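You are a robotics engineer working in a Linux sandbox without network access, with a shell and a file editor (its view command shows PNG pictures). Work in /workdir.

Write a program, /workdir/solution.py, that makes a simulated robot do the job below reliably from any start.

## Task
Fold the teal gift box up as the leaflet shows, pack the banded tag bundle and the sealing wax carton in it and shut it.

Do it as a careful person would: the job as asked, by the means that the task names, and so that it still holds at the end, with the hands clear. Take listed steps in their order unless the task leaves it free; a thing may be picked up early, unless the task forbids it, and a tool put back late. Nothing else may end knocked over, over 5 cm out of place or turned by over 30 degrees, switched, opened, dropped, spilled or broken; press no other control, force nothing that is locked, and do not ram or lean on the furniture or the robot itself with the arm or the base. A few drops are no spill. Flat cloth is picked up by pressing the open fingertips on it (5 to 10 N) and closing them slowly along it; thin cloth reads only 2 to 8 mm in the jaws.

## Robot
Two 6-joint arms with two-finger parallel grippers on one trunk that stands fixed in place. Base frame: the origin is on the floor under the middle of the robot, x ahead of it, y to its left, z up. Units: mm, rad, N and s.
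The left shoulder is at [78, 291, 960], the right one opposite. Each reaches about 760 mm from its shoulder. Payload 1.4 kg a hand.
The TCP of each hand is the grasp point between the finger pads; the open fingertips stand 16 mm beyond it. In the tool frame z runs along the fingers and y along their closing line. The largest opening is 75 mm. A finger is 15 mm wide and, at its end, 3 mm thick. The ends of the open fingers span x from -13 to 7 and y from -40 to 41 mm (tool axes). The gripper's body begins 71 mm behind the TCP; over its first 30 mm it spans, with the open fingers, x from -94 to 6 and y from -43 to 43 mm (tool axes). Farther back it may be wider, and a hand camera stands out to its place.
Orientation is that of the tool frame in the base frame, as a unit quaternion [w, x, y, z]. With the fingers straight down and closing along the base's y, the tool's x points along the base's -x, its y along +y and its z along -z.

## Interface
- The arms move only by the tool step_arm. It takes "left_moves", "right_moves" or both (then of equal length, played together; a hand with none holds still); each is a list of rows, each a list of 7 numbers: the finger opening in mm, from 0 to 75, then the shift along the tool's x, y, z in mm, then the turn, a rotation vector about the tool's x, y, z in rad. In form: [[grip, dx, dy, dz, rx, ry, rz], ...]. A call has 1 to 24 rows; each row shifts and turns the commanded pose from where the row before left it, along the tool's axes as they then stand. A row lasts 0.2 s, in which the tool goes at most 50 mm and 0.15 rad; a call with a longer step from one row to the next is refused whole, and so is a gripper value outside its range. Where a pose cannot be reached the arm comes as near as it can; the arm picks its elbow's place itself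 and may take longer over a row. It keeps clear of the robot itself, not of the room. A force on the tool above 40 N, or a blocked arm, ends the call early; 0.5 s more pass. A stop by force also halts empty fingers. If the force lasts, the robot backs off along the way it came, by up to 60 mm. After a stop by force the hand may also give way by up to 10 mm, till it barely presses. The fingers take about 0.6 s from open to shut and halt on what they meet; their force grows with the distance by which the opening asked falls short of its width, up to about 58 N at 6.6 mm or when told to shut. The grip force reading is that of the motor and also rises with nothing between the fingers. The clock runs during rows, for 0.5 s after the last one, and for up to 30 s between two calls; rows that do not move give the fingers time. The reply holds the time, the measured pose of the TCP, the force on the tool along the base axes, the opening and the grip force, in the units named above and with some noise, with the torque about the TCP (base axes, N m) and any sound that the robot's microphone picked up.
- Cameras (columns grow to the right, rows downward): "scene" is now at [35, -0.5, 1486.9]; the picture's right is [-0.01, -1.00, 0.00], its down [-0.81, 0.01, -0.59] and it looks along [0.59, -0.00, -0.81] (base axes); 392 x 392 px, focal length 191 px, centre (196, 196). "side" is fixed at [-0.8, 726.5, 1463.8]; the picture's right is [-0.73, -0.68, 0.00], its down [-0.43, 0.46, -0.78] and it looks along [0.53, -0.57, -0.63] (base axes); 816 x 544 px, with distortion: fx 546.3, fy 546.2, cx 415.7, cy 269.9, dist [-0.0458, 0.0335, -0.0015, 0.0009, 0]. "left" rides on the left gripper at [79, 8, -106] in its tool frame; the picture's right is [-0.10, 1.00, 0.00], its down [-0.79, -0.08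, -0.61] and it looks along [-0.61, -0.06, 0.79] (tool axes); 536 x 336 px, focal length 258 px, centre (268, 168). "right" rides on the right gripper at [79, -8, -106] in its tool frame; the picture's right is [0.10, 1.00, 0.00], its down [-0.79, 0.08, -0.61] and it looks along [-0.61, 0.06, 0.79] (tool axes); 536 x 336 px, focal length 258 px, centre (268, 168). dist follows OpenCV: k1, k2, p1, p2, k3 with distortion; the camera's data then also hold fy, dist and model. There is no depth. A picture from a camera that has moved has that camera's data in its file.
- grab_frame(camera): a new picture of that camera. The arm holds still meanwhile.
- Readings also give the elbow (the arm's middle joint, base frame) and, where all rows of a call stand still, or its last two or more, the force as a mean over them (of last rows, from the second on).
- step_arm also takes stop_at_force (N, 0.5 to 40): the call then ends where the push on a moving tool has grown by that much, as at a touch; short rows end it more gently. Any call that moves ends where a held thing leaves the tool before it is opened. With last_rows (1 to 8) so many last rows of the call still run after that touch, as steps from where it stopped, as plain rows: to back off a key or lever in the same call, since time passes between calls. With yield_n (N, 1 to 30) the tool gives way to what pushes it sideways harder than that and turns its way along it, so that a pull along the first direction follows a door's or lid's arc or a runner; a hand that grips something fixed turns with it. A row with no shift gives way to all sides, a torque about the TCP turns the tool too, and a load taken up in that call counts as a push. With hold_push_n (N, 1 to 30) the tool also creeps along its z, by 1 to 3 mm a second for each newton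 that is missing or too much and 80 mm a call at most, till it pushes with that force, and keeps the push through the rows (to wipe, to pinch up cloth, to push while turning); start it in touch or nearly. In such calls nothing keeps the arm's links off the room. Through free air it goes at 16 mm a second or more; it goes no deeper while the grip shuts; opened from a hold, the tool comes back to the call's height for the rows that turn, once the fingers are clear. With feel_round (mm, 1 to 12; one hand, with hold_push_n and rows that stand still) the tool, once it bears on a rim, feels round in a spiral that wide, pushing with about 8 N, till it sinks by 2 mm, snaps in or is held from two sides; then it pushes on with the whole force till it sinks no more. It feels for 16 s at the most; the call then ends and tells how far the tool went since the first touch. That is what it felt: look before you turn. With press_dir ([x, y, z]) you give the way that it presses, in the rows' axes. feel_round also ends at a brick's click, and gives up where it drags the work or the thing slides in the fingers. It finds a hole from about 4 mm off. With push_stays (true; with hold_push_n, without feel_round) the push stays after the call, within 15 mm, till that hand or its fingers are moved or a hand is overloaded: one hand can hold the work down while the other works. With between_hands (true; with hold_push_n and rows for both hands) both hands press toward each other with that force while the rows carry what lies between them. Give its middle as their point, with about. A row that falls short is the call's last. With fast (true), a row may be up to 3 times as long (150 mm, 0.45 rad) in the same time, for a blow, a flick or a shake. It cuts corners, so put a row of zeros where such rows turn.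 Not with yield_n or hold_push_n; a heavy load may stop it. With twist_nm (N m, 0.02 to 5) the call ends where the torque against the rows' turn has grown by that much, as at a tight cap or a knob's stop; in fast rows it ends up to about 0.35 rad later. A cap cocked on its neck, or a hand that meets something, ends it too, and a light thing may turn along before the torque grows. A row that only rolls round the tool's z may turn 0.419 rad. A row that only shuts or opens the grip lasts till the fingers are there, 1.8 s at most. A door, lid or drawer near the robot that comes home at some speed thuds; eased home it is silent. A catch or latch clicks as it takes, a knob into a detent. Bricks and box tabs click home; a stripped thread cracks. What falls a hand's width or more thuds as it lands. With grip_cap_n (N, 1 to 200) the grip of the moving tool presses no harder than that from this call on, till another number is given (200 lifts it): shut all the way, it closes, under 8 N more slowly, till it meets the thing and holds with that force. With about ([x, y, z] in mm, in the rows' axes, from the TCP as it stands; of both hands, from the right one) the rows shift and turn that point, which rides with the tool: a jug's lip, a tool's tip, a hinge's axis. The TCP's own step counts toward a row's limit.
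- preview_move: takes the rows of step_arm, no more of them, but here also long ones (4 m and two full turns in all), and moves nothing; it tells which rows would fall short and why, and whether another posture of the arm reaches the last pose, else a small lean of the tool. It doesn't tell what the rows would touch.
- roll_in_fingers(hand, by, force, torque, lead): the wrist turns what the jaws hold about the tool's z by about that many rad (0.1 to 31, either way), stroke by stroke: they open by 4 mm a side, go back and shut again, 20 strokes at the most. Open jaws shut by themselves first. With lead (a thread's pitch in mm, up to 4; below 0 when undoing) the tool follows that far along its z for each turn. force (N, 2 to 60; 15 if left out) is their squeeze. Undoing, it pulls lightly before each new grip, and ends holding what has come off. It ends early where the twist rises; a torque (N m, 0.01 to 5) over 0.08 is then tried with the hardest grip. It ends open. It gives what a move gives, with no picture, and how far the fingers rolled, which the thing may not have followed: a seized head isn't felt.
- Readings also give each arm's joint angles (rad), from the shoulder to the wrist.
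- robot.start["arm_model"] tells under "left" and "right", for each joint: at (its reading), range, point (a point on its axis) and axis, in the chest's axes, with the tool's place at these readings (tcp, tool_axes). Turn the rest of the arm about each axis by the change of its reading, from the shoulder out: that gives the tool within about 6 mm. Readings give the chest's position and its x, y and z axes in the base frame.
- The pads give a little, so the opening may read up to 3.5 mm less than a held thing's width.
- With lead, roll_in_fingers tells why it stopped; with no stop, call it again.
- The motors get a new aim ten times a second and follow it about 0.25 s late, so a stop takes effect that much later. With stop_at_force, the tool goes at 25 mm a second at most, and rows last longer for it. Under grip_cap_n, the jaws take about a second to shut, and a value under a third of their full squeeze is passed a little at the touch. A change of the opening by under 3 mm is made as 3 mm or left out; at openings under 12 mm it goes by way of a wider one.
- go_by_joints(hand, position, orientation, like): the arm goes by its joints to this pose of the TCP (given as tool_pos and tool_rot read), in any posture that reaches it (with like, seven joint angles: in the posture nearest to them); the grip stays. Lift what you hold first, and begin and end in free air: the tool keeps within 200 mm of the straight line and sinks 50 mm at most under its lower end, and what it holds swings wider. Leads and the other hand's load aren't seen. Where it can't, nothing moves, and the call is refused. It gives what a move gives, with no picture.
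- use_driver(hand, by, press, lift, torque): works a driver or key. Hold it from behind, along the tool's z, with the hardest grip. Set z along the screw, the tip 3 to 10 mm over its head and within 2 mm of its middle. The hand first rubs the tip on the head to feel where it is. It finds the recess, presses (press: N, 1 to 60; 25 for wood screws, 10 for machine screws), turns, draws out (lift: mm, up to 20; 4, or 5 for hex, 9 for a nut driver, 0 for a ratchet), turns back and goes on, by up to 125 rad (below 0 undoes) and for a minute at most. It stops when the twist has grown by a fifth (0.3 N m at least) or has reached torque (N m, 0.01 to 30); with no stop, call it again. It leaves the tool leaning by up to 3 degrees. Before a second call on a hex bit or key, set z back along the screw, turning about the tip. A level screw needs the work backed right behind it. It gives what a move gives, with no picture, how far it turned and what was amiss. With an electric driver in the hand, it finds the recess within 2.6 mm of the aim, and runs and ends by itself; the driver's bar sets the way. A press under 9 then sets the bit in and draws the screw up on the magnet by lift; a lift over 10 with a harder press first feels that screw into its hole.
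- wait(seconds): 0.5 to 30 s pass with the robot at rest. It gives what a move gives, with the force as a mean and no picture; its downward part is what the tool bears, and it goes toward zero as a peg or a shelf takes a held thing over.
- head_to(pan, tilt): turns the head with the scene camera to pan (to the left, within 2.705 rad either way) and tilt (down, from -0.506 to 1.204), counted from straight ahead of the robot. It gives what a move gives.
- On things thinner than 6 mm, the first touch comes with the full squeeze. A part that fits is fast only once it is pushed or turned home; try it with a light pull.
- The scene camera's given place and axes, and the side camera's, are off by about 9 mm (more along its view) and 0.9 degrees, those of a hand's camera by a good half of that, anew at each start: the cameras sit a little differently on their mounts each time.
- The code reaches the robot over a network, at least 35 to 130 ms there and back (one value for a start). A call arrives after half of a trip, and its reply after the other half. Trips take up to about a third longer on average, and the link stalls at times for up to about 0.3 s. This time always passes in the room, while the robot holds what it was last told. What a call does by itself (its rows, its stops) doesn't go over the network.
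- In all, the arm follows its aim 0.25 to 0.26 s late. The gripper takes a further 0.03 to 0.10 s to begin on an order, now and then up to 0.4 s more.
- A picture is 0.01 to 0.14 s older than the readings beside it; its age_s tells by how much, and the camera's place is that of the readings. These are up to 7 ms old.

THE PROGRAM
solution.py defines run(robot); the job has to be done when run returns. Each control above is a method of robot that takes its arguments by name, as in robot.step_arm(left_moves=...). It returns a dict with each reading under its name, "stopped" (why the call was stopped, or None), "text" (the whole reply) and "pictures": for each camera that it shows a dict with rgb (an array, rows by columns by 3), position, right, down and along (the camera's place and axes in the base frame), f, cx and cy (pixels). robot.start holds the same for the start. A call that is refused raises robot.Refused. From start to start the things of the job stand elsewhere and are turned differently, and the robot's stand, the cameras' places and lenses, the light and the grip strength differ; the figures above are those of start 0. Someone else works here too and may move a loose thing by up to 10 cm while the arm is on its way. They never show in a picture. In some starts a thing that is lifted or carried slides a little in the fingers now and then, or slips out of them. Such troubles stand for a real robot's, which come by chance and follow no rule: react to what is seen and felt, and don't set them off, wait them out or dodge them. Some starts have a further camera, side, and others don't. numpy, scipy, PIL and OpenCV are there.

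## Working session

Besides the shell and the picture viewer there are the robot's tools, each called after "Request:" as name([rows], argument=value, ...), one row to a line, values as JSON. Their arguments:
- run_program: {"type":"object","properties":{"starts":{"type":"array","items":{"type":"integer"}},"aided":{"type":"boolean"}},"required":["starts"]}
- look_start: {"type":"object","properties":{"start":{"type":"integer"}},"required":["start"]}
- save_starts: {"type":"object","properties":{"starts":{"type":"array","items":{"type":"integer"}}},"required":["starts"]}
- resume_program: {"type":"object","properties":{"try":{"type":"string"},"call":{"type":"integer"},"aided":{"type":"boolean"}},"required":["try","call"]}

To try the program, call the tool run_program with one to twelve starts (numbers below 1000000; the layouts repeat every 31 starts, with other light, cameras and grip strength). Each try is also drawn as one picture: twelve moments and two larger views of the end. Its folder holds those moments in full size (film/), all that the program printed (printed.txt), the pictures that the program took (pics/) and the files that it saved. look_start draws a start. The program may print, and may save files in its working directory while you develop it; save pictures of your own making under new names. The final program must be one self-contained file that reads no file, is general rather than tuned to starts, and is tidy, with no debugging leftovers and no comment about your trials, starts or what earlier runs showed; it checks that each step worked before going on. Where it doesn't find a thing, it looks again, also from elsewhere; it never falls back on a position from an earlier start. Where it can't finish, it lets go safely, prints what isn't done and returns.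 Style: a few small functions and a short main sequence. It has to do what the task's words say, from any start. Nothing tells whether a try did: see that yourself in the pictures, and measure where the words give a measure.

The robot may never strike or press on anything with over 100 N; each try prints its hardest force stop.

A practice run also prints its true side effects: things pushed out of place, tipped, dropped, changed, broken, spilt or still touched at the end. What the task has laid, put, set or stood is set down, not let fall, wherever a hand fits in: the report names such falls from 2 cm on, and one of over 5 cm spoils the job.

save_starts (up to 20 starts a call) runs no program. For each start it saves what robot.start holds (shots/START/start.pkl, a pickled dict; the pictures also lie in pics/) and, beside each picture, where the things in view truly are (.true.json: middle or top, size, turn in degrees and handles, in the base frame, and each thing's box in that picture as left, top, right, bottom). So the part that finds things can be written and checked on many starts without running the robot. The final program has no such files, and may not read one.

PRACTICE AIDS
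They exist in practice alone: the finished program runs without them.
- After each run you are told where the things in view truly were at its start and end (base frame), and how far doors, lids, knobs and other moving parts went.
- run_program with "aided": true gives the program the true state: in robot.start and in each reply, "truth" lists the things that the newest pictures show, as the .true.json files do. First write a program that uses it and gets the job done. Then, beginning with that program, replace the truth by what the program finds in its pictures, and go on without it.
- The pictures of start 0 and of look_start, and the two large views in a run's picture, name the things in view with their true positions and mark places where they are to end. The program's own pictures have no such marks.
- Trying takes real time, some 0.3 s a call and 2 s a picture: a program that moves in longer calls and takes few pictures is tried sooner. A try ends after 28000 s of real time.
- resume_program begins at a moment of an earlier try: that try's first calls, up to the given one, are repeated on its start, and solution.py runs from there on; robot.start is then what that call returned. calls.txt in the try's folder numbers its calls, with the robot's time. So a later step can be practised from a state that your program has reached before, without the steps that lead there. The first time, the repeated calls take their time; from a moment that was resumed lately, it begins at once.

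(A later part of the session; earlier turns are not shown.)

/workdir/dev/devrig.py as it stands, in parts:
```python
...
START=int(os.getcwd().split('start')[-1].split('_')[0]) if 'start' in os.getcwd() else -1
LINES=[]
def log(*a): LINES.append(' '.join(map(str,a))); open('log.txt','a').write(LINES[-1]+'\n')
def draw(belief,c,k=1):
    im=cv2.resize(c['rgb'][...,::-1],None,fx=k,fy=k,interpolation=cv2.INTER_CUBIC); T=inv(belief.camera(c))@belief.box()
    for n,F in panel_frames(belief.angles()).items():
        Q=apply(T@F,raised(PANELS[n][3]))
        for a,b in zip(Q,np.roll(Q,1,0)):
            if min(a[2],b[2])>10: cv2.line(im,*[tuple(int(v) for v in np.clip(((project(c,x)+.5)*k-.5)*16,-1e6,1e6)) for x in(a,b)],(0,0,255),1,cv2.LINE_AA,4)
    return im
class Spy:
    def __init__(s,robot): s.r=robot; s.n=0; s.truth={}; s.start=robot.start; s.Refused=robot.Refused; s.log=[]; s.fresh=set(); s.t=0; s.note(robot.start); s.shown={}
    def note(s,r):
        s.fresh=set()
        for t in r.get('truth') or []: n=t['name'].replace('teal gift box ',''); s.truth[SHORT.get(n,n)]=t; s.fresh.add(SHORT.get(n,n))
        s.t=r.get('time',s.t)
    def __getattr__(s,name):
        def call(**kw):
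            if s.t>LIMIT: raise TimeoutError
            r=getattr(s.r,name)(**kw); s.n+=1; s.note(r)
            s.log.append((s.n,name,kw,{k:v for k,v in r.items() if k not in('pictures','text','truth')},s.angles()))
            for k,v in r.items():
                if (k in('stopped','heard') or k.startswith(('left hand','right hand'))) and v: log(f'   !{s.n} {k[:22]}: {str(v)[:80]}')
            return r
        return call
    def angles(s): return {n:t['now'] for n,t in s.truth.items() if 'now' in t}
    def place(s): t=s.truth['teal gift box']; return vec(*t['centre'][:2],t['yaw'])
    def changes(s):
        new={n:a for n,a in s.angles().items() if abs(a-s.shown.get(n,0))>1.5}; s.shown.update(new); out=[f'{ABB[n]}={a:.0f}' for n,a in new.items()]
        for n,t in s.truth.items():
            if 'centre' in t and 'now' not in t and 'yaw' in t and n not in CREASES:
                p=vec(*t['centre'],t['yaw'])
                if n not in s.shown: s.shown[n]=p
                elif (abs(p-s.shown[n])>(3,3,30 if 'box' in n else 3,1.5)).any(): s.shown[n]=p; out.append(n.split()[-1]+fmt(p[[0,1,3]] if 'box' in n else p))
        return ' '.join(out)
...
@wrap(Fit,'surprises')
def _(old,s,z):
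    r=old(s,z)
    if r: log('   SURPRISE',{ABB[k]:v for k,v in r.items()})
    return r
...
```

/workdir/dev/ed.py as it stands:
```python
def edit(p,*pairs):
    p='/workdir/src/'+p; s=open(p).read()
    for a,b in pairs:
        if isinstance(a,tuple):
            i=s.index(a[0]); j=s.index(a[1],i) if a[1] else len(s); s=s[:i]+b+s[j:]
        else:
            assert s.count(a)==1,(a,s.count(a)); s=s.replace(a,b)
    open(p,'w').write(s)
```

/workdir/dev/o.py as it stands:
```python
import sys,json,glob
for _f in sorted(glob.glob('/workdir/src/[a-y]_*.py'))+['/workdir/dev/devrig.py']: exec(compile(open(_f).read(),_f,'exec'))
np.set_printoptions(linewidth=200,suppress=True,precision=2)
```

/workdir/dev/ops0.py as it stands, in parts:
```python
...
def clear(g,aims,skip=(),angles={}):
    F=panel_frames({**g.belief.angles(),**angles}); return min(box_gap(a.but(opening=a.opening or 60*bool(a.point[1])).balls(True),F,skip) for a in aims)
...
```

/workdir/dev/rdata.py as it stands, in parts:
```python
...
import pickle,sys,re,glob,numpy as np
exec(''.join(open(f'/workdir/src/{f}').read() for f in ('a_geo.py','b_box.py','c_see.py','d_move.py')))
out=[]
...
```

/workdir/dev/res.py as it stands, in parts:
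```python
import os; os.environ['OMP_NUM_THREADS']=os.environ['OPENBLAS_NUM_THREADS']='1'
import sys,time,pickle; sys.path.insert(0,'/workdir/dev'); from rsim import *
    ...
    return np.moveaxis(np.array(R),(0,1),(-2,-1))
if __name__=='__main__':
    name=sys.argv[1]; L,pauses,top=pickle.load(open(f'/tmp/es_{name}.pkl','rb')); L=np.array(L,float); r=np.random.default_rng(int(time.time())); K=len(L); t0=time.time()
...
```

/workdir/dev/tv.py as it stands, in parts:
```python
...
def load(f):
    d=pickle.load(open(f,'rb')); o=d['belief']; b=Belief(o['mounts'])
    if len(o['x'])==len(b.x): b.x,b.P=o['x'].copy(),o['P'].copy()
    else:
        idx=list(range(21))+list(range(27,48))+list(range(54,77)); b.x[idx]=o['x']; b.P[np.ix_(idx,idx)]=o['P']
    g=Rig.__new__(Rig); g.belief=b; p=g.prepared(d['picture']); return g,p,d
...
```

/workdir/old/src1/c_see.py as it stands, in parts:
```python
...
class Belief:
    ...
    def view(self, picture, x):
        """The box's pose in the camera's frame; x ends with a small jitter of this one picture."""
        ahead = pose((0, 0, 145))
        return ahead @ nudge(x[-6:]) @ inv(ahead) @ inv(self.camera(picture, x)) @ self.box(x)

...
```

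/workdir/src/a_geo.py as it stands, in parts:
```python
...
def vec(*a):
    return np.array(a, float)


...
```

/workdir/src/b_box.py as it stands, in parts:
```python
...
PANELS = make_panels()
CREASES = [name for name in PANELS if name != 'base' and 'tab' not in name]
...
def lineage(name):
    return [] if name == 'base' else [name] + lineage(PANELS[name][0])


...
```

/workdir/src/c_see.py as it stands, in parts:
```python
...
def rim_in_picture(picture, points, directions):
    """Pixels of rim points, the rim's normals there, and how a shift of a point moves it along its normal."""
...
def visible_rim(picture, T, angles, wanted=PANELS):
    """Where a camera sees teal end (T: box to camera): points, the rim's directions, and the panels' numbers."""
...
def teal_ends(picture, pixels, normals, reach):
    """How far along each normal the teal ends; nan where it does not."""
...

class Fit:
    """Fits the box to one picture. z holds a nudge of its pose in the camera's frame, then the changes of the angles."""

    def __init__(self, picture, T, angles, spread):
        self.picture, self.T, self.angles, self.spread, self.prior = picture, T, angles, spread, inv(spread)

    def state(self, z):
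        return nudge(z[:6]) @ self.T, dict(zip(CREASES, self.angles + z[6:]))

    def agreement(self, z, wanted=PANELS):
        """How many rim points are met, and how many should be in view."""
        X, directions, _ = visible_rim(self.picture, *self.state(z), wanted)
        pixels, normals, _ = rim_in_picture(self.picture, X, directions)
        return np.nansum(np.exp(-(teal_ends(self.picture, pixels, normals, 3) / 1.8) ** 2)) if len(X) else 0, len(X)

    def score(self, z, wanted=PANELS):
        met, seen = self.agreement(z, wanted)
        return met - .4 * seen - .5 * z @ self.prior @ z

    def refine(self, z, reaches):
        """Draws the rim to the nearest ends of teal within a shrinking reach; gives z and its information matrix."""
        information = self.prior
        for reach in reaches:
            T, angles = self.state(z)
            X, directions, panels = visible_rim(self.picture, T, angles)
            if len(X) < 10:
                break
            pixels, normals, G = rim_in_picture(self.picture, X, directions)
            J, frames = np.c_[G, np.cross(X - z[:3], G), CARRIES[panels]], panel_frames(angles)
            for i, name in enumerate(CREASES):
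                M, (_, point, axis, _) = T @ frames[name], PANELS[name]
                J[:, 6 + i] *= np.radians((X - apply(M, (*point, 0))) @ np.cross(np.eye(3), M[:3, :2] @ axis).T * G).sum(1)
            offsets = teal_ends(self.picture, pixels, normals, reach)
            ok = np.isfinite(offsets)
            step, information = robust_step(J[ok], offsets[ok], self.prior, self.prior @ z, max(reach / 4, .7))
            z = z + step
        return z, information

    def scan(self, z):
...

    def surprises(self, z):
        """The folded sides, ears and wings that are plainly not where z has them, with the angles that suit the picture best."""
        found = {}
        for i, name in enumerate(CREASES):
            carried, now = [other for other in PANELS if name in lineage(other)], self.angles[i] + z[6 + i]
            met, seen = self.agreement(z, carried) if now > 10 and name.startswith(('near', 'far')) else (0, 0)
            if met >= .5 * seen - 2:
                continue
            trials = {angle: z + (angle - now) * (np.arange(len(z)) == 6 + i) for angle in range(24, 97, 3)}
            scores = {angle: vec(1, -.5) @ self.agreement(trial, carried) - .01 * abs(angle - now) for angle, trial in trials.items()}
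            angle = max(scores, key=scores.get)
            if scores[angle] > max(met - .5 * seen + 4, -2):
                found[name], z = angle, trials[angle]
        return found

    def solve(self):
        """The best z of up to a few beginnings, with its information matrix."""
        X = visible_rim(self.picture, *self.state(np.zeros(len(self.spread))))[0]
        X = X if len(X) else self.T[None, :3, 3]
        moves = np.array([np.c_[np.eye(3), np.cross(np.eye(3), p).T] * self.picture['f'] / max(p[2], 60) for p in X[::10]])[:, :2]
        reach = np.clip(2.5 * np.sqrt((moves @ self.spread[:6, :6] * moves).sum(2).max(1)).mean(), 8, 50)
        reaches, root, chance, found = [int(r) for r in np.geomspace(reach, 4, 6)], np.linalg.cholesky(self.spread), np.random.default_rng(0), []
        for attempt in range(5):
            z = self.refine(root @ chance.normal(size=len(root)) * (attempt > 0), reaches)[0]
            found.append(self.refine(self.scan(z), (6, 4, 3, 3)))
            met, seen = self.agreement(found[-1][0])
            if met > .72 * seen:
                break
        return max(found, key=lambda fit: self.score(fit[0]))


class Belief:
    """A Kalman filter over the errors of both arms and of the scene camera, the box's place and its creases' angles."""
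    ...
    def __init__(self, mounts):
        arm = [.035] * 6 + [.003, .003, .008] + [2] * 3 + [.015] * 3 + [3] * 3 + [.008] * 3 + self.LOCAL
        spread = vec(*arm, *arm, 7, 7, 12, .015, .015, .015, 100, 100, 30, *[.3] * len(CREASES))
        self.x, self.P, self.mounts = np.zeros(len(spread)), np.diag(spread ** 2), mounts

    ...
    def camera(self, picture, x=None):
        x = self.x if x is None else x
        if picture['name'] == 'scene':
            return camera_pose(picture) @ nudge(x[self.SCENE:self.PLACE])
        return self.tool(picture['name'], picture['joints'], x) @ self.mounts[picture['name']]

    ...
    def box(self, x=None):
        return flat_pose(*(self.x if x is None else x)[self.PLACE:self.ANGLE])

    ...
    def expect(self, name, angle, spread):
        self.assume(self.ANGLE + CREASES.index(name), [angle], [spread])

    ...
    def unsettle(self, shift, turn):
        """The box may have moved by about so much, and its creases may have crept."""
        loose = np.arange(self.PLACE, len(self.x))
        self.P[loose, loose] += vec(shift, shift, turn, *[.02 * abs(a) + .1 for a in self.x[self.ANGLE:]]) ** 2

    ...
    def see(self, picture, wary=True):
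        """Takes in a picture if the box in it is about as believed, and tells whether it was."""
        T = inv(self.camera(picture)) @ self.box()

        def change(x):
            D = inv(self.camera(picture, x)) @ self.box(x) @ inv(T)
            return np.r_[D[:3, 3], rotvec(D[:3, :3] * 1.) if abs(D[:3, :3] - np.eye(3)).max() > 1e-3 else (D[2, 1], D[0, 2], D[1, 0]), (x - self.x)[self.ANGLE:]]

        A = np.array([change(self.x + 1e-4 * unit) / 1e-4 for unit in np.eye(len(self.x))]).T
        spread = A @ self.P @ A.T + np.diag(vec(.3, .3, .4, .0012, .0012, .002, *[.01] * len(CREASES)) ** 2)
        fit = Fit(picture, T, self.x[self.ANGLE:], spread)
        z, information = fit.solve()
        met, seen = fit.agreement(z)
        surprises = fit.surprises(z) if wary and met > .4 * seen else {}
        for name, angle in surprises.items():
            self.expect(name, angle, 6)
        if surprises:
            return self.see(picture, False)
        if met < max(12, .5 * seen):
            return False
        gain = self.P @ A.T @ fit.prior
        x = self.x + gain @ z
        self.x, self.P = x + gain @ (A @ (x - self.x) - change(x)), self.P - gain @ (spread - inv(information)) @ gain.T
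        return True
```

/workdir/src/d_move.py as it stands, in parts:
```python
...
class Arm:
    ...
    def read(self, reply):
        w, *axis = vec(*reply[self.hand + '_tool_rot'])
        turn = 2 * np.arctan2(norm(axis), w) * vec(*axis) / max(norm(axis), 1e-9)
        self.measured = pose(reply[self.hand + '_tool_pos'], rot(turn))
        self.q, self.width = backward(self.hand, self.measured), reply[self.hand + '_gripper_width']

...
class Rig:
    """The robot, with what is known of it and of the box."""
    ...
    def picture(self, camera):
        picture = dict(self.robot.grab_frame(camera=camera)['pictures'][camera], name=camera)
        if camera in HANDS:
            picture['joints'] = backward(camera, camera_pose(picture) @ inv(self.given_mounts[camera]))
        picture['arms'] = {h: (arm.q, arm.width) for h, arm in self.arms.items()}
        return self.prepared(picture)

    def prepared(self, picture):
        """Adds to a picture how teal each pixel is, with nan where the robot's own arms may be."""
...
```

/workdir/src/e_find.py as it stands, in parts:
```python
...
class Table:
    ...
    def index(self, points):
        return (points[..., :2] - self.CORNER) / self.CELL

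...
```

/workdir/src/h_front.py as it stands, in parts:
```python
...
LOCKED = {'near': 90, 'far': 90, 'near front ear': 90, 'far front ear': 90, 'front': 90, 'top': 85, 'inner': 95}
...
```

```bash
cd /workdir; cat > dev/lifts.py <<'E'
import pickle,glob,re,sys
for d in sorted(glob.glob(f'runs/{sys.argv[1]}_start*')):
    try: L=pickle.load(open(d+'/log.pkl','rb'))
    except Exception as e: continue
    A={n:a for n,_,_,_,a in L}; name=None; cur=None
    for l in open(d+'/log.txt'):
        if m:=re.match(r'== fold (.*)',l): name=m[1].strip()
        if m:=re.match(r'  > fold_move l (.*) s-?\d',l): opt=m[1]
        if m:=re.match(r'(\d+) \d+s   l (above\+land|level) e(\[.*?\]) \S+ (o\S+)',l):
            if m[2]!='level': n0=int(m[1]); o=[]
            o.append(m[4][1:])
        if m:=re.match(r'(\d+) \d+s   l grip e(\[.*?\]) (\S+)',l): gr=m[2]+m[3]
        if m:=re.match(r'(\d+) \d+s   l fold\+free',l):
            f=lambda a: a.get(name,0)+(a.get('inner',0) if name=='top' else 0); b,a=f(A[n0]),f(A[int(m[1])+1])
            if b<12: print(f'{d[9:]:8}{name:10}{opt:22}{",".join(o):18}{gr:22}{b:3.0f}->{a:3.0f}','MISS'*(a<12))
E
python3 dev/lifts.py 051 | sort -k2,3 -s
```

```text
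start0  far       al0 pi0 fl0 le0       0.96              [1 -4 -3]g64/15         0-> 10 MISS
start0  far       al0 pi0 fl0 le0       1.00              [1 -3 -3]g62/12        10-> 24 
start5  far       al0 pi0 fl0 le0       0.67              [-2 2 -6]g67/9          0-> 10 MISS
start5  far       al0 pi0 fl0 le0       0.56              [-1 1 -5]g65/9         10-> 27 
start6  far       al0 pi0 fl0 le0       0.85              [1 -2 -4]g61/10         0-> 19 
start9  far       al0 pi0 fl0 le0       0.07,0.97         [2 4 -4]g69/14          0-> 24 
start2  far       al35 pi0 fl0 le0      0.30              [1 -0 -4]g63/9          0-> 22 
start9  far wing  al0 pi0 fl0 le0       0.93              [2 -2 -4]g65/9          0-> 25 
start9  flap      al0 pi0 fl0 le0       0.16              [-1 4 -3]g65/11         0-> 30 
start0  front     al0 pi0 fl1 le0       0.04,0.63         [1 -5 -3]g56/8          0-> 19 
start2  front     al0 pi0 fl1 le0       0.14              [1 -1 -5]g60/8          0-> 18 
start5  front     al0 pi0 fl1 le0       0.22              [-2 -5 -4]g68/15        0-> 18 
start6  front     al0 pi0 fl1 le0       -0.02,0.47        [-3 -5 -4]g58/7         0->  0 MISS
start6  front     al0 pi0 fl1 le0       0.07,0.53         [-2 -4 -5]g57/1         0-> 17 
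start9  front     al0 pi0 fl1 le0       0.73              [-0 -1 -6]g65/9         0-> 16 
start2  near      al0 pi0 fl1 le0       0.15              [-4 1 -3]g65/13         0-> 24 
start5  near      al0 pi0 fl1 le8       0.33              [-3 2 -5]g71/16         0-> 20 
start6  near      al0 pi0 fl1 le0       0.23              [-5 2 -3]g65/15         0-> 24 
start9  near      al0 pi0 fl1 le0       0.11              [-3 3 -2]g67/8          0-> 24 
start0  near      al35 pi0 fl0 le15     0.14              [-5 1 -3]g64/15         0-> 14 
start9  near wing al0 pi-30 fl1 le0     0.42              [-4 -5 -4]g64/12        0->  0 MISS
start9  near wing al0 pi-30 fl1 le0     0.44,0.73         [-5 -7 -5]g63/10        0->  4 MISS
start9  near wing al0 pi-30 fl1 le0     0.46,0.82         [-5 -7 -5]g64/9         4->  5 MISS
start9  near wing al15 pi-20 fl1 le0    0.26,0.84         [-8 -2 -4]g60/8         5-> 27 
start0  top       al-15 pi0 fl1 le0     0.41              [-0 -0 -3]g66/15       12-> 19 
start0  top       al0 pi10 fl1 le0      0.20              [-2 -2 -3]g67/14        0-> 12 MISS
start2  top       al0 pi10 fl1 le0      0.23              [-4 -3 -5]g66/9         0-> 17 
start5  top       al0 pi0 fl1 le0       0.21              [-2 -4 -3]g66/15        0->  3 MISS
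start5  top       al0 pi0 fl1 le0       0.27,0.66         [-3 -5 -4]g65/8         3-> 15 
start6  top       al0 pi0 fl1 le0       0.13              [1 -2 -4]g68/10         0->  5 MISS
start6  top       al0 pi0 fl1 le0       0.20              [0 -1 -4]g66/13         5-> 15 
start9  top       al0 pi10 fl1 le0      0.35              [-4 -1 -6]g68/9         0-> 19 
start23 far       al-35 pi10 fl0 le0    0.94              [2 -3 -5]g65/8          0-> 22 
start12 far       al0 pi0 fl1 le0       0.89              [2 2 -5]g61/8           0-> 10 MISS
start12 far       al0 pi0 fl1 le0       0.89              [2 4 -5]g61/15         10-> 25 
start14 far       al0 pi0 fl1 le0       0.83              [2 2 -6]g59/10          0-> 17 
start21 far       al0 pi0 fl1 le0       0.99              [1 5 -4]g62/11          0-> 14 
start25 far       al0 pi0 fl0 le0       1.04              [2 -3 -3]g62/13         0-> 17 
start27 far       al0 pi0 fl0 le0       0.98              [3 -2 -3]g61/9          0-> 18 
start19 far       al35 pi-10 fl0 le0    0.45              [0 4 -6]g68/8           0->  0 MISS
start19 far       al35 pi-10 fl0 le0    0.32,0.94         [1 6 -6]g68/8           0-> 24 
start27 front     al-15 pi0 fl1 le0     0.08,0.57         [2 -3 -3]g60/9          0-> 19 
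start12 front     al0 pi0 fl1 le0       0.35              [-0 -0 -6]g62/8         0-> 19 
start19 front     al0 pi0 fl1 le0       0.13              [-3 -1 -5]g57/8         0-> 19 
start21 front     al0 pi0 fl1 le0       0.34              [-1 0 -4]g59/9          0-> 18 
start23 front     al0 pi0 fl1 le0       0.30              [-1 -2 -5]g66/11        0-> 19 
start25 front     al0 pi0 fl1 le0       0.14              [1 -1 -4]g60/10         0-> 17 
start21 near      al-35 pi0 fl0 le15    0.77              [-6 5 -3]g63/14         0-> 14 
start23 near      al-35 pi10 fl0 le15   0.70              [-9 4 -3]g64/10         2-> 14 
start25 near      al-35 pi20 fl1 le8    0.25              [-4 4 -4]g64/12         0-> 18 
start12 near      al0 pi0 fl1 le0       0.47              [-4 -1 -3]g64/14        0-> 22 
start14 near      al0 pi0 fl0 le15      0.31              [-9 4 -5]g62/10         0->  0 MISS
start14 near      al0 pi0 fl0 le15      0.97,1.03         [-8 3 -4]g59/14         0-> 12 
start19 near      al0 pi10 fl1 le0      0.15              [-5 6 -4]g61/15         0-> 21 
start27 near      al0 pi20 fl1 le0      0.27              [-3 3 -3]g66/9          0-> 24 
start23 near      al35 pi30 fl0 le15    0.18              [-3 8 -5]g72/10         0->  2 MISS
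start19 top       al-15 pi0 fl1 le0     0.31              [3 0 -5]g67/14          0-> 13 
start21 top       al-15 pi10 fl1 le0    0.25              [-2 -2 -4]g65/10        0-> 11 MISS
start27 top       al-15 pi10 fl1 le0    0.18              [-2 -1 -4]g66/14        0-> 15 
start12 top       al0 pi0 fl1 le0       0.15              [-2 -0 -5]g69/8         0->  5 MISS
start12 top       al0 pi0 fl1 le0       0.29              [-1 -1 -5]g65/11        5-> 15 
start21 top       al0 pi10 fl1 le0      0.45              [-3 -2 -5]g63/11       11-> 18 
start23 top       al0 pi0 fl1 le0       0.20              [-0 -1 -4]g68/9         0->  6 MISS
start23 top       al0 pi0 fl1 le0       0.32              [1 -2 -5]g65/14         6-> 20 
start25 top       al0 pi10 fl1 le0      0.39              [-2 -2 -4]g66/11        0-> 12 
```

```bash
cd /workdir; cat > /tmp/e1.py <<'E'
exec(open('/workdir/dev/ed.py').read())
edit('c_see.py',
("""

class Fit:""","""
# Creases that are searched together when their card is not where it was thought to be, with the angles to try.
GUESSES = {('front', 'top', 'inner'): [(90, 85, 95)] + [(front, share * roll, (1 - share) * roll) for front, roll, share in
                                                       product(range(0, 61, 6), range(54, 103, 12), (.15, .5, .85))],
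           ('back', 'lid'): list(product(range(0, 91, 6), repeat=2)),
           **{(name,): [(angle,) for angle in range(24, 97, 3)] for name in CREASES if name.startswith(('near', 'far'))}}


class Fit:"""),
(("    def surprises(self, z):","    def solve(self):"),'''    def surprises(self, z, fixed):
        """The folded creases that are plainly not where z has them, with the angles that suit the picture best."""
        found = {}
        for names, guesses in GUESSES.items():
            numbers, carried = [CREASES.index(name) for name in names], [other for other in PANELS if names[0] in lineage(other)]
            now, units = (self.angles + z[6:])[numbers], np.eye(len(z))[6:][numbers]
            met, seen = self.agreement(z, carried) if now.sum() > (45 if 'top' in names else 10) and names[0] not in fixed else (0, 0)
            if met >= .5 * seen - 2:
                continue
            scores = [vec(1, -.5) @ self.agreement(z + (guess - now) @ units, carried) - .01 * norm(guess - now) for guess in guesses]
            if max(scores) > max(met - .5 * seen + 4, -2):
                guess = guesses[np.argmax(scores)]
                found.update(zip(names, guess))
                z = z + (guess - now) @ units
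        return found

'''),
("self.x, self.P, self.mounts = np.zeros(len(spread)), np.diag(spread ** 2), mounts","self.x, self.P, self.mounts, self.fixed = np.zeros(len(spread)), np.diag(spread ** 2), mounts, ()"),
("""        loose = np.arange(self.PLACE, len(self.x))
        self.P[loose, loose] += vec(shift, shift, turn, *[.02 * abs(a) + .1 for a in self.x[self.ANGLE:]]) ** 2""",
"""        loose, creep = np.arange(self.PLACE, len(self.x)), [.02 * abs(a) * (name not in self.fixed) + .1 for name, a in self.angles().items()]
        self.P[loose, loose] += vec(shift, shift, turn, *creep) ** 2"""),
("fit.surprises(z) if wary and met > .4 * seen else {}","fit.surprises(z, self.fixed) if wary and met > .3 * seen else {}"),
)
E
python3 /tmp/e1.py; sed -i 's/^def _(old,s,z):/def _(old,s,z,*a):/; s/r=old(s,z)$/r=old(s,z,*a)/' dev/devrig.py
cat > dev/tc.py <<'E'
"""re-run saved looks with the front chain believed as after a raise / lift"""
import os; os.environ['OMP_NUM_THREADS']=os.environ['OPENBLAS_NUM_THREADS']='1'
import glob,sys,pickle,time,copy
exec(''.join(open(f).read() for f in sorted(glob.glob('/workdir/src/[a-y]_*.py'))))
def load(f):
    d=pickle.load(open(f,'rb')); g=Rig.__new__(Rig); b=g.belief=Belief(d['belief']['mounts']); b.__dict__.update(copy.deepcopy(d['belief']))
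    return g,g.prepared(d['picture']),{n:t['now'] for n,t in d['truth'].items() if 'now' in t},d
if __name__=='__main__':
  for s in sys.argv[1:]:
    txt=open(f'runs/051_start{s}/log.txt').read(); txt=txt[txt.index('== lock_front'):]; import re
    for n,cam in re.findall(r'^(\d+) \d+s look ([rs])',txt,re.M)[:9]:
        f=f'runs/051_start{s}/look{int(n):03d}.pkl'; g,p,t,d=load(f)
        if t['front']>80: break
        b=g.belief; b.expect('front',48,8); b.expect('top',44,22); b.expect('inner',44,22); i,j=(b.ANGLE+CREASES.index(k) for k in('top','inner')); b.P[i,j]=b.P[j,i]=-.93*22**2
        t0=time.time(); ok=b.see(p); a=b.angles()
        print(s,n,cam,ok,*[f'{k[0]}{a[k]:.0f}/{t[k]:.0f}' for k in('front','top','inner')],f'{time.time()-t0:.1f}s',flush=True)
E
(python3 dev/tc.py 0 12 19 2 21 > /tmp/a.txt &  python3 dev/tc.py 23 25 27 6 9 5 > /tmp/b.txt; wait); paste /tmp/a.txt /tmp/b.txt | column -t -s$'\t'
```

```text
bash: column: command not found
```

```bash
paste /tmp/a.txt /tmp/b.txt
```

```text
0 278 r True f28/22 t24/68 i64/18 0.5s	23 318 r True f36/36 t25/6 i60/79 1.6s
0 279 r True f27/22 t32/68 i57/18 0.5s	23 323 r True f37/36 t27/6 i55/79 0.4s
0 284 r True f36/15 t40/68 i52/18 2.3s	23 334 r True f53/51 t37/7 i55/88 2.3s
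0 285 r True f41/15 t39/68 i48/18 2.5s	23 347 r True f49/48 t14/7 i79/87 0.4s
0 296 r False f48/10 t44/38 i44/13 3.7s	23 352 r True f51/48 t26/7 i66/87 0.4s
0 316 r True f30/10 t26/39 i61/14 2.2s	23 360 r True f52/50 t50/7 i42/87 0.7s
0 321 r True f31/9 t44/39 i44/14 1.9s	23 373 r True f50/49 t20/7 i73/87 0.4s
0 332 r True f34/9 t41/38 i47/13 2.8s	23 378 r True f49/48 t30/7 i63/87 0.4s
0 344 r True f10/9 t50/38 i51/14 2.5s	23 386 r True f52/51 t38/7 i54/87 0.6s
12 225 r False f48/14 t44/79 i44/8 3.0s	25 269 r True f37/35 t12/35 i76/55 0.3s
12 226 r True f33/14 t49/79 i43/8 1.1s	25 274 r True f35/32 t43/35 i46/55 0.4s
12 231 r True f42/13 t50/79 i42/8 5.5s	25 285 r True f51/51 t61/37 i39/65 0.6s
12 232 r True f48/13 t46/79 i46/8 2.3s	25 297 r True f51/50 t53/37 i47/65 0.4s
12 243 r True f38/12 t45/81 i57/9 2.8s	25 302 r True f51/49 t53/37 i46/65 0.4s
12 251 s True f40/12 t41/81 i47/9 0.5s	25 310 r True f14/14 t39/27 i39/50 3.1s
12 263 r True f11/8 t47/81 i48/9 3.1s	25 326 s True f18/14 t13/27 i66/50 1.1s
12 268 r False f48/8 t44/81 i44/9 2.5s	25 338 r True f12/14 t64/27 i16/51 2.5s
12 269 r True f36/8 t53/81 i38/9 2.6s	25 343 r True f31/11 t25/28 i61/51 1.9s
19 246 r True f33/32 t71/81 i13/3 0.5s	27 263 r True f28/26 t62/60 i26/28 0.4s
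19 251 r True f37/31 t52/81 i35/3 0.5s	27 264 r True f28/26 t61/60 i27/28 0.4s
19 262 r True f18/12 t45/91 i54/4 4.5s	27 269 r True f32/19 t31/60 i73/28 4.4s
19 274 r True f14/12 t80/90 i14/4 2.4s	27 270 r True f41/19 t45/60 i43/28 2.6s
19 279 r False f48/10 t44/90 i44/4 2.0s	27 274 s True f31/24 t28/60 i60/28 0.5s
19 290 r False f48/11 t44/55 i44/1 2.5s	27 277 r True f28/24 t37/60 i55/28 0.5s
19 302 r True f12/11 t26/55 i26/1 2.3s	27 282 r False f48/11 t44/60 i44/28 2.2s
19 307 r True f11/7 t5/55 i44/1 3.4s	27 283 r True f39/11 t49/60 i43/28 2.6s
19 318 r True f58/11 t66/55 i40/1 3.4s	27 294 r False f48/10 t44/32 i44/23 3.9s
2 222 r True f32/29 t59/56 i26/30 0.5s	6 276 r True f32/30 t15/48 i65/24 0.6s
2 227 r True f31/26 t44/56 i38/30 0.6s	6 277 r True f33/30 t12/48 i73/24 3.0s
2 239 r True f54/49 t50/57 i35/33 3.9s	6 282 r True f45/29 t33/48 i78/24 5.2s
2 251 r True f48/48 t55/57 i33/32 0.6s	6 283 r True f56/29 t43/48 i64/24 2.4s
2 256 r True f49/47 t38/57 i48/32 0.6s	6 294 r True f36/14 t44/51 i43/24 2.6s
2 267 r True f42/40 t62/57 i25/33 0.7s	6 303 r True f33/14 t43/51 i46/24 0.6s
2 278 r True f42/40 t64/57 i23/33 0.5s	6 308 r True f30/8 t39/50 i47/24 0.6s
2 283 r True f43/40 t53/57 i33/33 0.6s	6 319 r True f34/10 t34/37 i54/18 1.4s
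2 294 r True f42/40 t59/57 i28/33 0.7s	6 327 s True f9/10 t46/37 i8/18 1.4s
21 247 r True f33/30 t63/71 i21/13 0.5s	9 205 r True f34/32 t61/49 i23/38 0.8s
21 252 r True f27/22 t46/71 i39/13 0.6s	9 210 r True f32/28 t49/49 i35/38 0.4s
21 253 r True f28/22 t41/71 i45/13 0.6s	9 221 r True f49/50 t47/52 i46/44 0.8s
21 264 r True f30/17 t39/79 i60/15 3.5s	9 232 r True f49/48 t55/52 i38/43 0.6s
21 275 r True f24/17 t31/79 i67/15 1.0s	9 237 r True f48/48 t48/52 i45/43 0.5s
21 281 r True f20/17 t43/79 i55/15 3.4s	5 274 r True f36/36 t26/9 i61/79 0.4s
21 285 r False f48/13 t44/78 i44/15 2.3s	5 279 r True f34/34 t23/9 i62/79 0.4s
21 296 r True f36/12 t39/42 i50/10 3.2s	5 290 r True f50/51 t28/2 i63/87 0.4s
21 305 r True f40/12 t40/43 i52/10 2.9s	
```

```bash
cd /workdir; cat > /tmp/v1.py <<'E'
import sys; sys.argv=['x']; exec(open('/workdir/dev/tc.py').read())
exec(open('/workdir/dev/devrig.py').read().split('class Spy')[0].split('LINES=[]')[1].split('\n',2)[2])
ims=[]
for s,n in((12,226),(0,321)):
    g,p,t,d=load(f'runs/051_start{s}/look{n:03d}.pkl'); b=g.belief
    for mode in (0,1):
        g,p,t,d=load(f'runs/051_start{s}/look{n:03d}.pkl'); b=g.belief
        if mode: 
            for k in t: b.expect(k,t[k],1)
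        else: b.expect('front',48,8); b.expect('top',44,22); b.expect('inner',44,22); i,j=(b.ANGLE+CREASES.index(k) for k in('top','inner')); b.P[i,j]=b.P[j,i]=-.93*22**2
        ok=b.see(p,False); T=inv(b.camera(p))@b.box(); f=Fit(p,T,b.x[b.ANGLE:],np.eye(6+len(CREASES))); z=np.zeros(6+len(CREASES))
        print(ok,f.agreement(z),f.agreement(z,['front','top','inner','near tab','far tab']),[round(b.angles()[k]) for k in('front','top','inner')])
        im=draw(b,p,2); X,dr,_=visible_rim(p,T,b.angles()); px,nn,_=rim_in_picture(p,X,dr); o=teal_ends(p,px,nn,3)
        for q,e in zip(px,o): cv2.circle(im,tuple(int(v) for v in (q+.5)*2),3,(0,255,0) if abs(e)<1.5 else (255,0,255),-1)
        ims.append(im[:520])
cv2.imwrite('v/c.png',np.vstack([np.hstack(ims[:2]),np.hstack(ims[2:])]))
E
python3 /tmp/v1.py
```

```text
True (np.float64(61.15666503385823), 85) (np.float64(25.27109864513472), 46) [33, 49, 43]
True (np.float64(95.05010649426497), 113) (np.float64(48.98430423098368), 59) [15, 79, 8]
True (np.float64(32.778862393470504), 68) (np.float64(19.790031752961923), 48) [31, 44, 44]
True (np.float64(72.37025134194292), 77) (np.float64(31.87148825892213), 33) [9, 39, 14]
```

View /workdir/v/c.png

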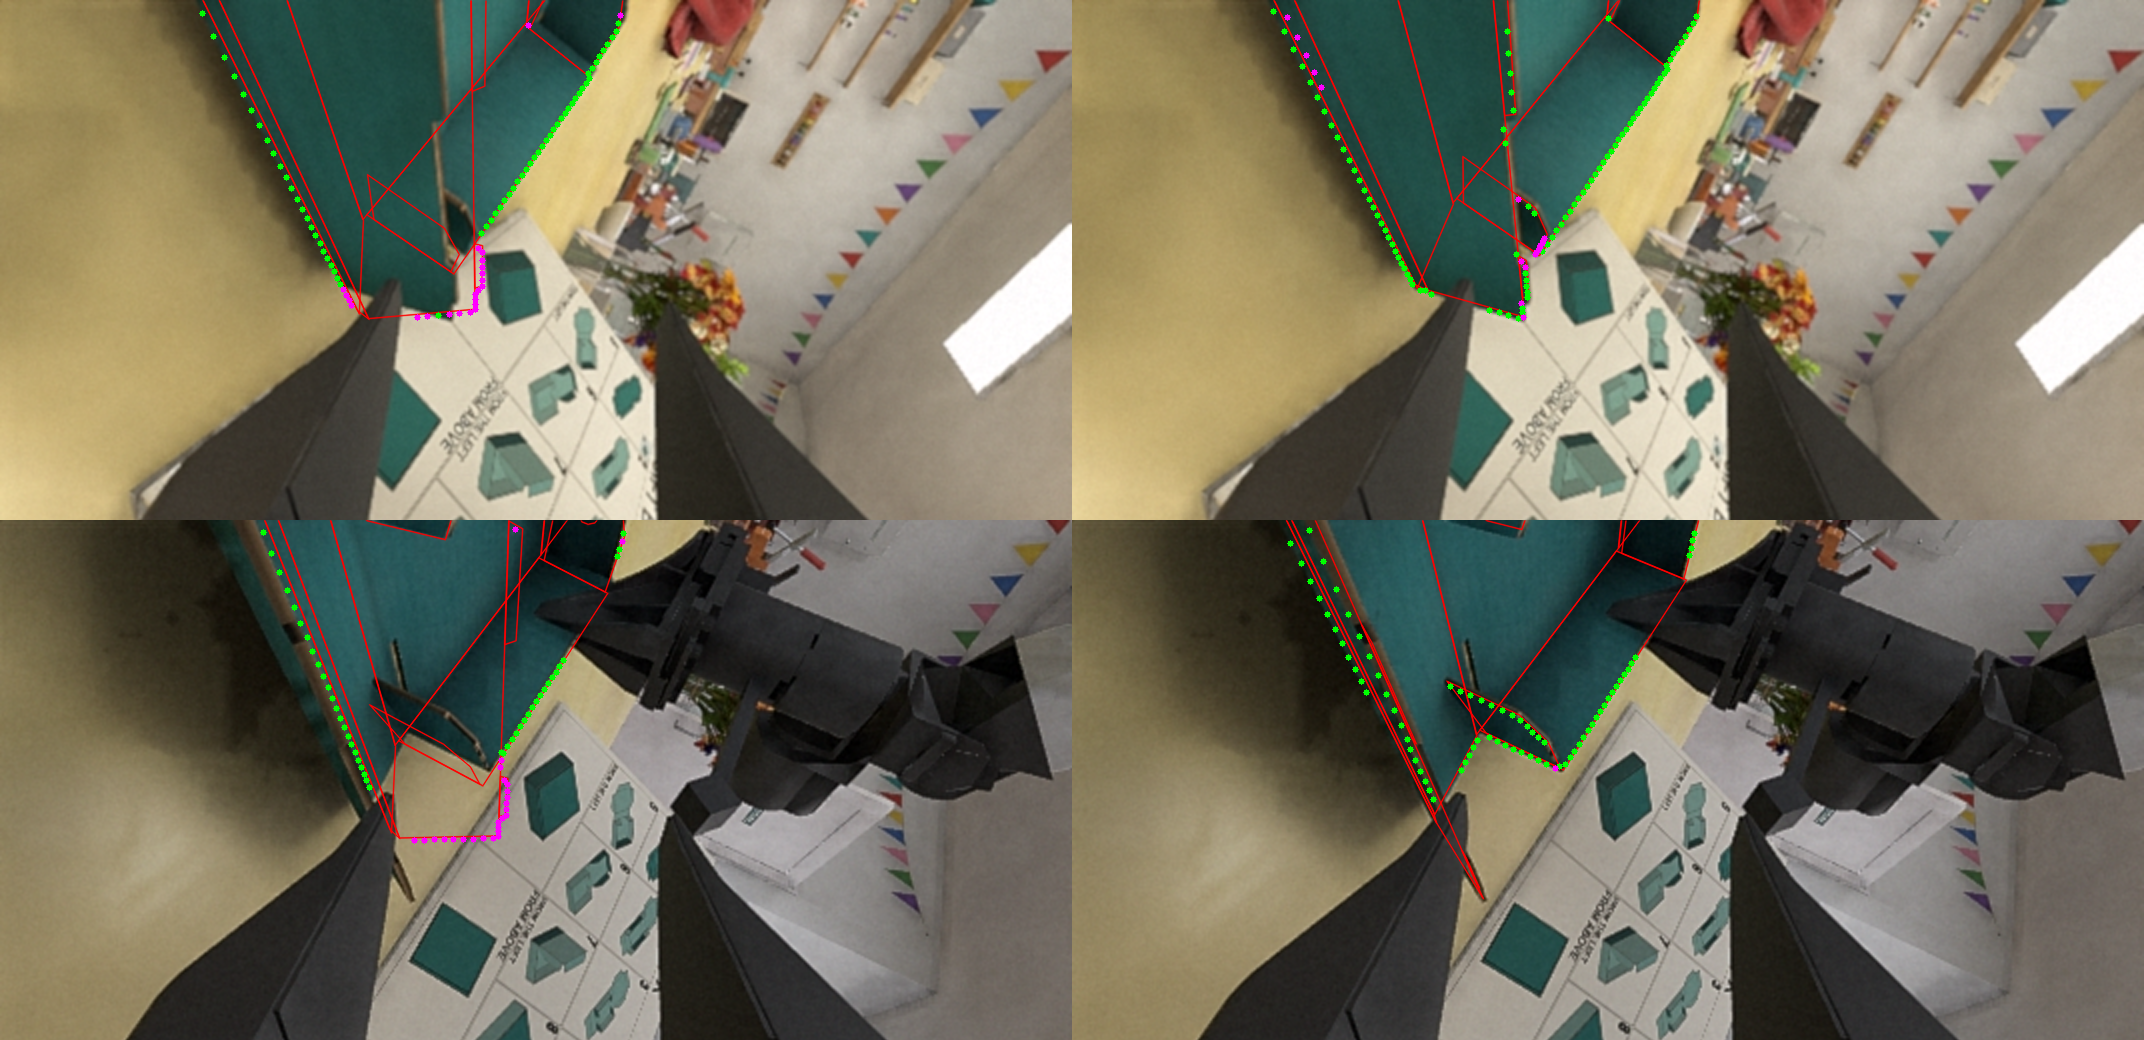

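```bash
cd /workdir; cat > /tmp/e1.py <<'E'
exec(open('/workdir/dev/ed.py').read())
edit('c_see.py',
(("GUESSES = {","\n\nclass Fit"),"""GUESSES = {('front', 'top', 'inner'): [(90, 85, 95)] + [(front, share * roll, (1 - share) * roll) for front, roll, share in
                                                       product(range(0, 57, 8), range(52, 101, 12), (.2, .8))],
           ('back', 'lid'): list(product(range(0, 91, 9), repeat=2)),
           **{(name,): [(angle,) for angle in range(24, 97, 6)] for name in CREASES if name.startswith(('near', 'far'))}}
"""),
(("    def agreement(self","    def score("),'''    def agreement(self, z, wanted=PANELS, reach=3):
        """How many rim points are met, and how many should be in view."""
        X, directions, _ = visible_rim(self.picture, *self.state(z), wanted)
        pixels, normals, _ = rim_in_picture(self.picture, X, directions)
        return np.nansum(np.exp(-(teal_ends(self.picture, pixels, normals, reach) / (.6 * reach)) ** 2)) if len(X) else 0, len(X)

'''),
(("            if met >= .5 * seen - 2:","        return found"),'''            if met >= (.5 if len(names) == 1 else .7) * seen - 2:
                continue
            loose, reach = Fit(self.picture, self.T, self.angles, self.spread + 40 ** 2 * units.T @ units), 4 if self.picture['name'] == 'scene' else 12
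            trials = sorted((z + (guess - now) @ units for guess in guesses), key=lambda trial: vec(-1, .5) @ self.agreement(trial, carried, reach))
            best = max((loose.refine(trial, (reach, reach * 2 // 3 + 1, 4, 3))[0] for trial in trials[:2 * len(names)]), key=loose.score)
            met, seen = self.agreement(best, carried)
            if loose.score(best) > loose.score(z) + 5 and met > .5 * seen - 2:
                found.update(zip(names, (self.angles + best[6:])[numbers]))
                z = best
'''),
("self.expect(name, angle, 6)","self.expect(name, angle, 4)"),
)
E
python3 /tmp/e1.py; (python3 dev/tc.py 0 12 19 2 21 > /tmp/a.txt &  python3 dev/tc.py 23 25 27 6 9 5 > /tmp/b.txt; wait); paste /tmp/a.txt /tmp/b.txt
```

```text
0 278 r True f28/22 t24/68 i64/18 0.5s	23 318 r True f36/36 t25/6 i60/79 2.4s
0 279 r True f27/22 t32/68 i57/18 0.4s	23 323 r True f37/36 t27/6 i55/79 0.5s
0 284 r True f36/15 t40/68 i52/18 2.7s	23 334 r True f53/51 t37/7 i55/88 3.3s
0 285 r True f19/15 t43/68 i43/18 3.5s	23 347 r True f49/48 t14/7 i79/87 0.5s
0 296 r False f48/10 t44/38 i44/13 3.6s	23 352 r True f51/48 t26/7 i66/87 0.6s
0 316 r True f30/10 t26/39 i61/14 2.9s	23 360 r True f52/50 t50/7 i42/87 0.8s
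0 321 r True f9/9 t23/39 i29/14 2.8s	23 373 r True f50/49 t20/7 i73/87 0.5s
0 332 r True f6/9 t77/38 i57/13 3.7s	23 378 r True f49/48 t30/7 i63/87 0.6s
0 344 r True f31/9 t40/38 i48/14 3.2s	23 386 r True f52/51 t38/7 i54/87 0.7s
12 225 r True f18/14 t27/79 i63/8 2.8s	25 269 r True f37/35 t12/35 i76/55 0.5s
12 226 r True f17/14 t31/79 i60/8 1.6s	25 274 r True f35/32 t43/35 i46/55 0.5s
12 231 r True f42/13 t49/79 i44/8 4.7s	25 285 r True f51/51 t61/37 i39/65 0.7s
12 232 r True f48/13 t46/79 i46/8 2.3s	25 297 r True f51/50 t53/37 i47/65 0.5s
12 243 r True f33/12 t148/81 i-44/9 3.5s	25 302 r True f51/49 t53/37 i46/65 0.4s
12 251 s True f40/12 t41/81 i47/9 0.5s	25 310 r True f16/14 t17/27 i59/50 2.8s
12 263 r True f12/8 t34/81 i59/9 2.6s	25 326 s True f24/14 t35/27 i46/50 1.0s
12 268 r False f48/8 t44/81 i44/9 1.9s	25 338 r True f13/14 t46/27 i33/51 2.3s
12 269 r True f13/8 t42/81 i51/9 2.7s	25 343 r True f31/11 t25/28 i61/51 2.3s
19 246 r True f33/32 t71/81 i13/3 0.4s	27 263 r True f28/26 t62/60 i26/28 0.4s
19 251 r True f37/31 t52/81 i35/3 0.5s	27 264 r True f28/26 t61/60 i27/28 0.4s
19 262 r True f19/12 t36/91 i63/4 4.3s	27 269 r True f29/19 t147/60 i-48/28 2.6s
19 274 r True f14/12 t94/90 i-2/4 2.6s	27 270 r True f25/19 t26/60 i61/28 3.0s
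19 279 r False f48/10 t44/90 i44/4 2.0s	27 274 s True f31/24 t28/60 i60/28 0.6s
19 290 r False f48/11 t44/55 i44/1 3.0s	27 277 r True f28/24 t37/60 i55/28 0.6s
19 302 r True f12/11 t31/55 i26/1 3.1s	27 282 r False f48/11 t44/60 i44/28 2.5s
19 307 r True f12/7 t-9/55 i56/1 4.5s	27 283 r True f15/11 t38/60 i49/28 3.6s
19 318 r True f12/11 t2/55 i50/1 3.5s	27 294 r False f48/10 t44/32 i44/23 3.9s
2 222 r True f32/29 t59/56 i26/30 0.4s	6 276 r True f30/30 t50/48 i22/24 1.5s
2 227 r True f31/26 t44/56 i38/30 0.4s	6 277 r True f27/30 t150/48 i-54/24 3.7s
2 239 r True f54/49 t50/57 i35/33 2.6s	6 282 r True f44/29 t47/48 i66/24 4.0s
2 251 r True f48/48 t55/57 i33/32 0.8s	6 283 r True f51/29 t63/48 i49/24 4.8s
2 256 r True f49/47 t38/57 i48/32 0.8s	6 294 r True f36/14 t44/51 i43/24 4.3s
2 267 r True f42/40 t62/57 i25/33 0.5s	6 303 r True f29/14 t13/51 i42/24 1.9s
2 278 r True f42/40 t64/57 i23/33 0.5s	6 308 r True f30/8 t39/50 i47/24 1.3s
2 283 r True f43/40 t53/57 i33/33 0.5s	6 319 r True f28/10 t134/37 i-31/18 2.8s
2 294 r True f42/40 t59/57 i28/33 0.6s	6 327 s True f15/10 t17/37 i32/18 1.8s
21 247 r True f33/30 t63/71 i21/13 0.4s	9 205 r True f34/32 t61/49 i23/38 1.6s
21 252 r True f27/22 t46/71 i39/13 0.6s	9 210 r True f32/28 t49/49 i35/38 0.7s
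21 253 r True f28/22 t41/71 i45/13 0.6s	9 221 r True f49/50 t47/52 i46/44 0.8s
21 264 r True f26/17 t136/79 i-49/15 4.6s	9 232 r True f49/48 t55/52 i38/43 1.1s
21 275 r True f19/17 t75/79 i18/15 2.0s	9 237 r True f48/48 t48/52 i45/43 0.6s
21 281 r True f18/17 t76/79 i15/15 3.0s	5 274 r True f36/36 t26/9 i61/79 0.6s
21 285 r False f48/13 t44/78 i44/15 2.0s	5 279 r True f34/34 t23/9 i62/79 0.6s
21 296 r True f30/12 t68/42 i50/10 4.5s	5 290 r True f50/51 t28/2 i63/87 0.7s
21 305 r True f15/12 t18/43 i32/10 3.2s	
```

```bash
cd /workdir; cat > /tmp/e1.py <<'E'
exec(open('/workdir/dev/ed.py').read())
edit('c_see.py',
("""            z = z + step
        return z, information""","""            z = z + step
            z[6:] = np.maximum(z[6:], -self.angles - 6)
        return z, information"""),
)
E
python3 /tmp/e1.py; cat > dev/td.py <<'E'
"""re-run all saved looks of a run; print surprises against the truth"""
import sys,re; A=sys.argv[1:]; sys.argv=['x']; __name__='y'; exec(open('/workdir/dev/tc.py').read())
old=Fit.surprises; F=[]
def new(s,*a): r=old(s,*a); F.append(r); return r
Fit.surprises=new; tot=0; N=0
for s in A[1:]:
    txt=open(f'runs/{A[0]}_start{s}/log.txt').read()
    if s not in('9',): txt=txt.split('== fold front')[0]
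    for n,cam in re.findall(r'^(\d+) \d+s look ([lrs])',txt,re.M)[8:]:
        g,p,t,d=load(f'runs/{A[0]}_start{s}/look{int(n):03d}.pkl'); F.clear(); a0=g.belief.angles()
        if t.get('front',0)>80:
            for k,v in LOCKED.items(): g.belief.expect(k,v,1)
            g.belief.fixed=tuple(LOCKED)
        t0=time.time(); ok=g.belief.see(p); tot+=time.time()-t0; N+=1; a=g.belief.angles()
        if any(F) or not ok: print(s,n,cam,ok,*[f'{k}:{a0[k]:.0f}>{v:.0f}>{a[k]:.0f}/{t[k]:.0f}' for r in F for k,v in r.items()],flush=True)
print(N,tot/N)
E
(python3 dev/td.py 051 0 12 19 2 21 14 > /tmp/a.txt &  python3 dev/td.py 051 23 25 27 6 9 5 > /tmp/b.txt; wait); cat /tmp/a.txt /tmp/b.txt
```

```text
21 199 l True front:0>3>3/0 top:36>77>78/79 inner:53>55>55/15
14 86 l False
14 97 l True near:80>55>54/56
219 0.2859601179758708
23 38 l False
6 212 l False
6 221 l True far:75>82>82/82
9 210 r True front:37>31>31/28 top:45>53>53/49 inner:42>32>31/38
9 380 r True far back ear:39>85>85/86
9 441 r False
9 442 s False
9 446 r False
9 447 s False back:91>86>86/10 lid:73>92>92/80
9 458 r False
9 459 r False
5 193 l True far:77>36>36/65
5 214 l True front:0>13>13/0 top:36>30>30/10 inner:53>51>50/87
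5 215 l True front:0>15>14/0 top:36>26>27/10 inner:53>52>53/87 far:32>82>81/81
5 218 s True far:32>82>82/81
311 0.38553072861919835
```

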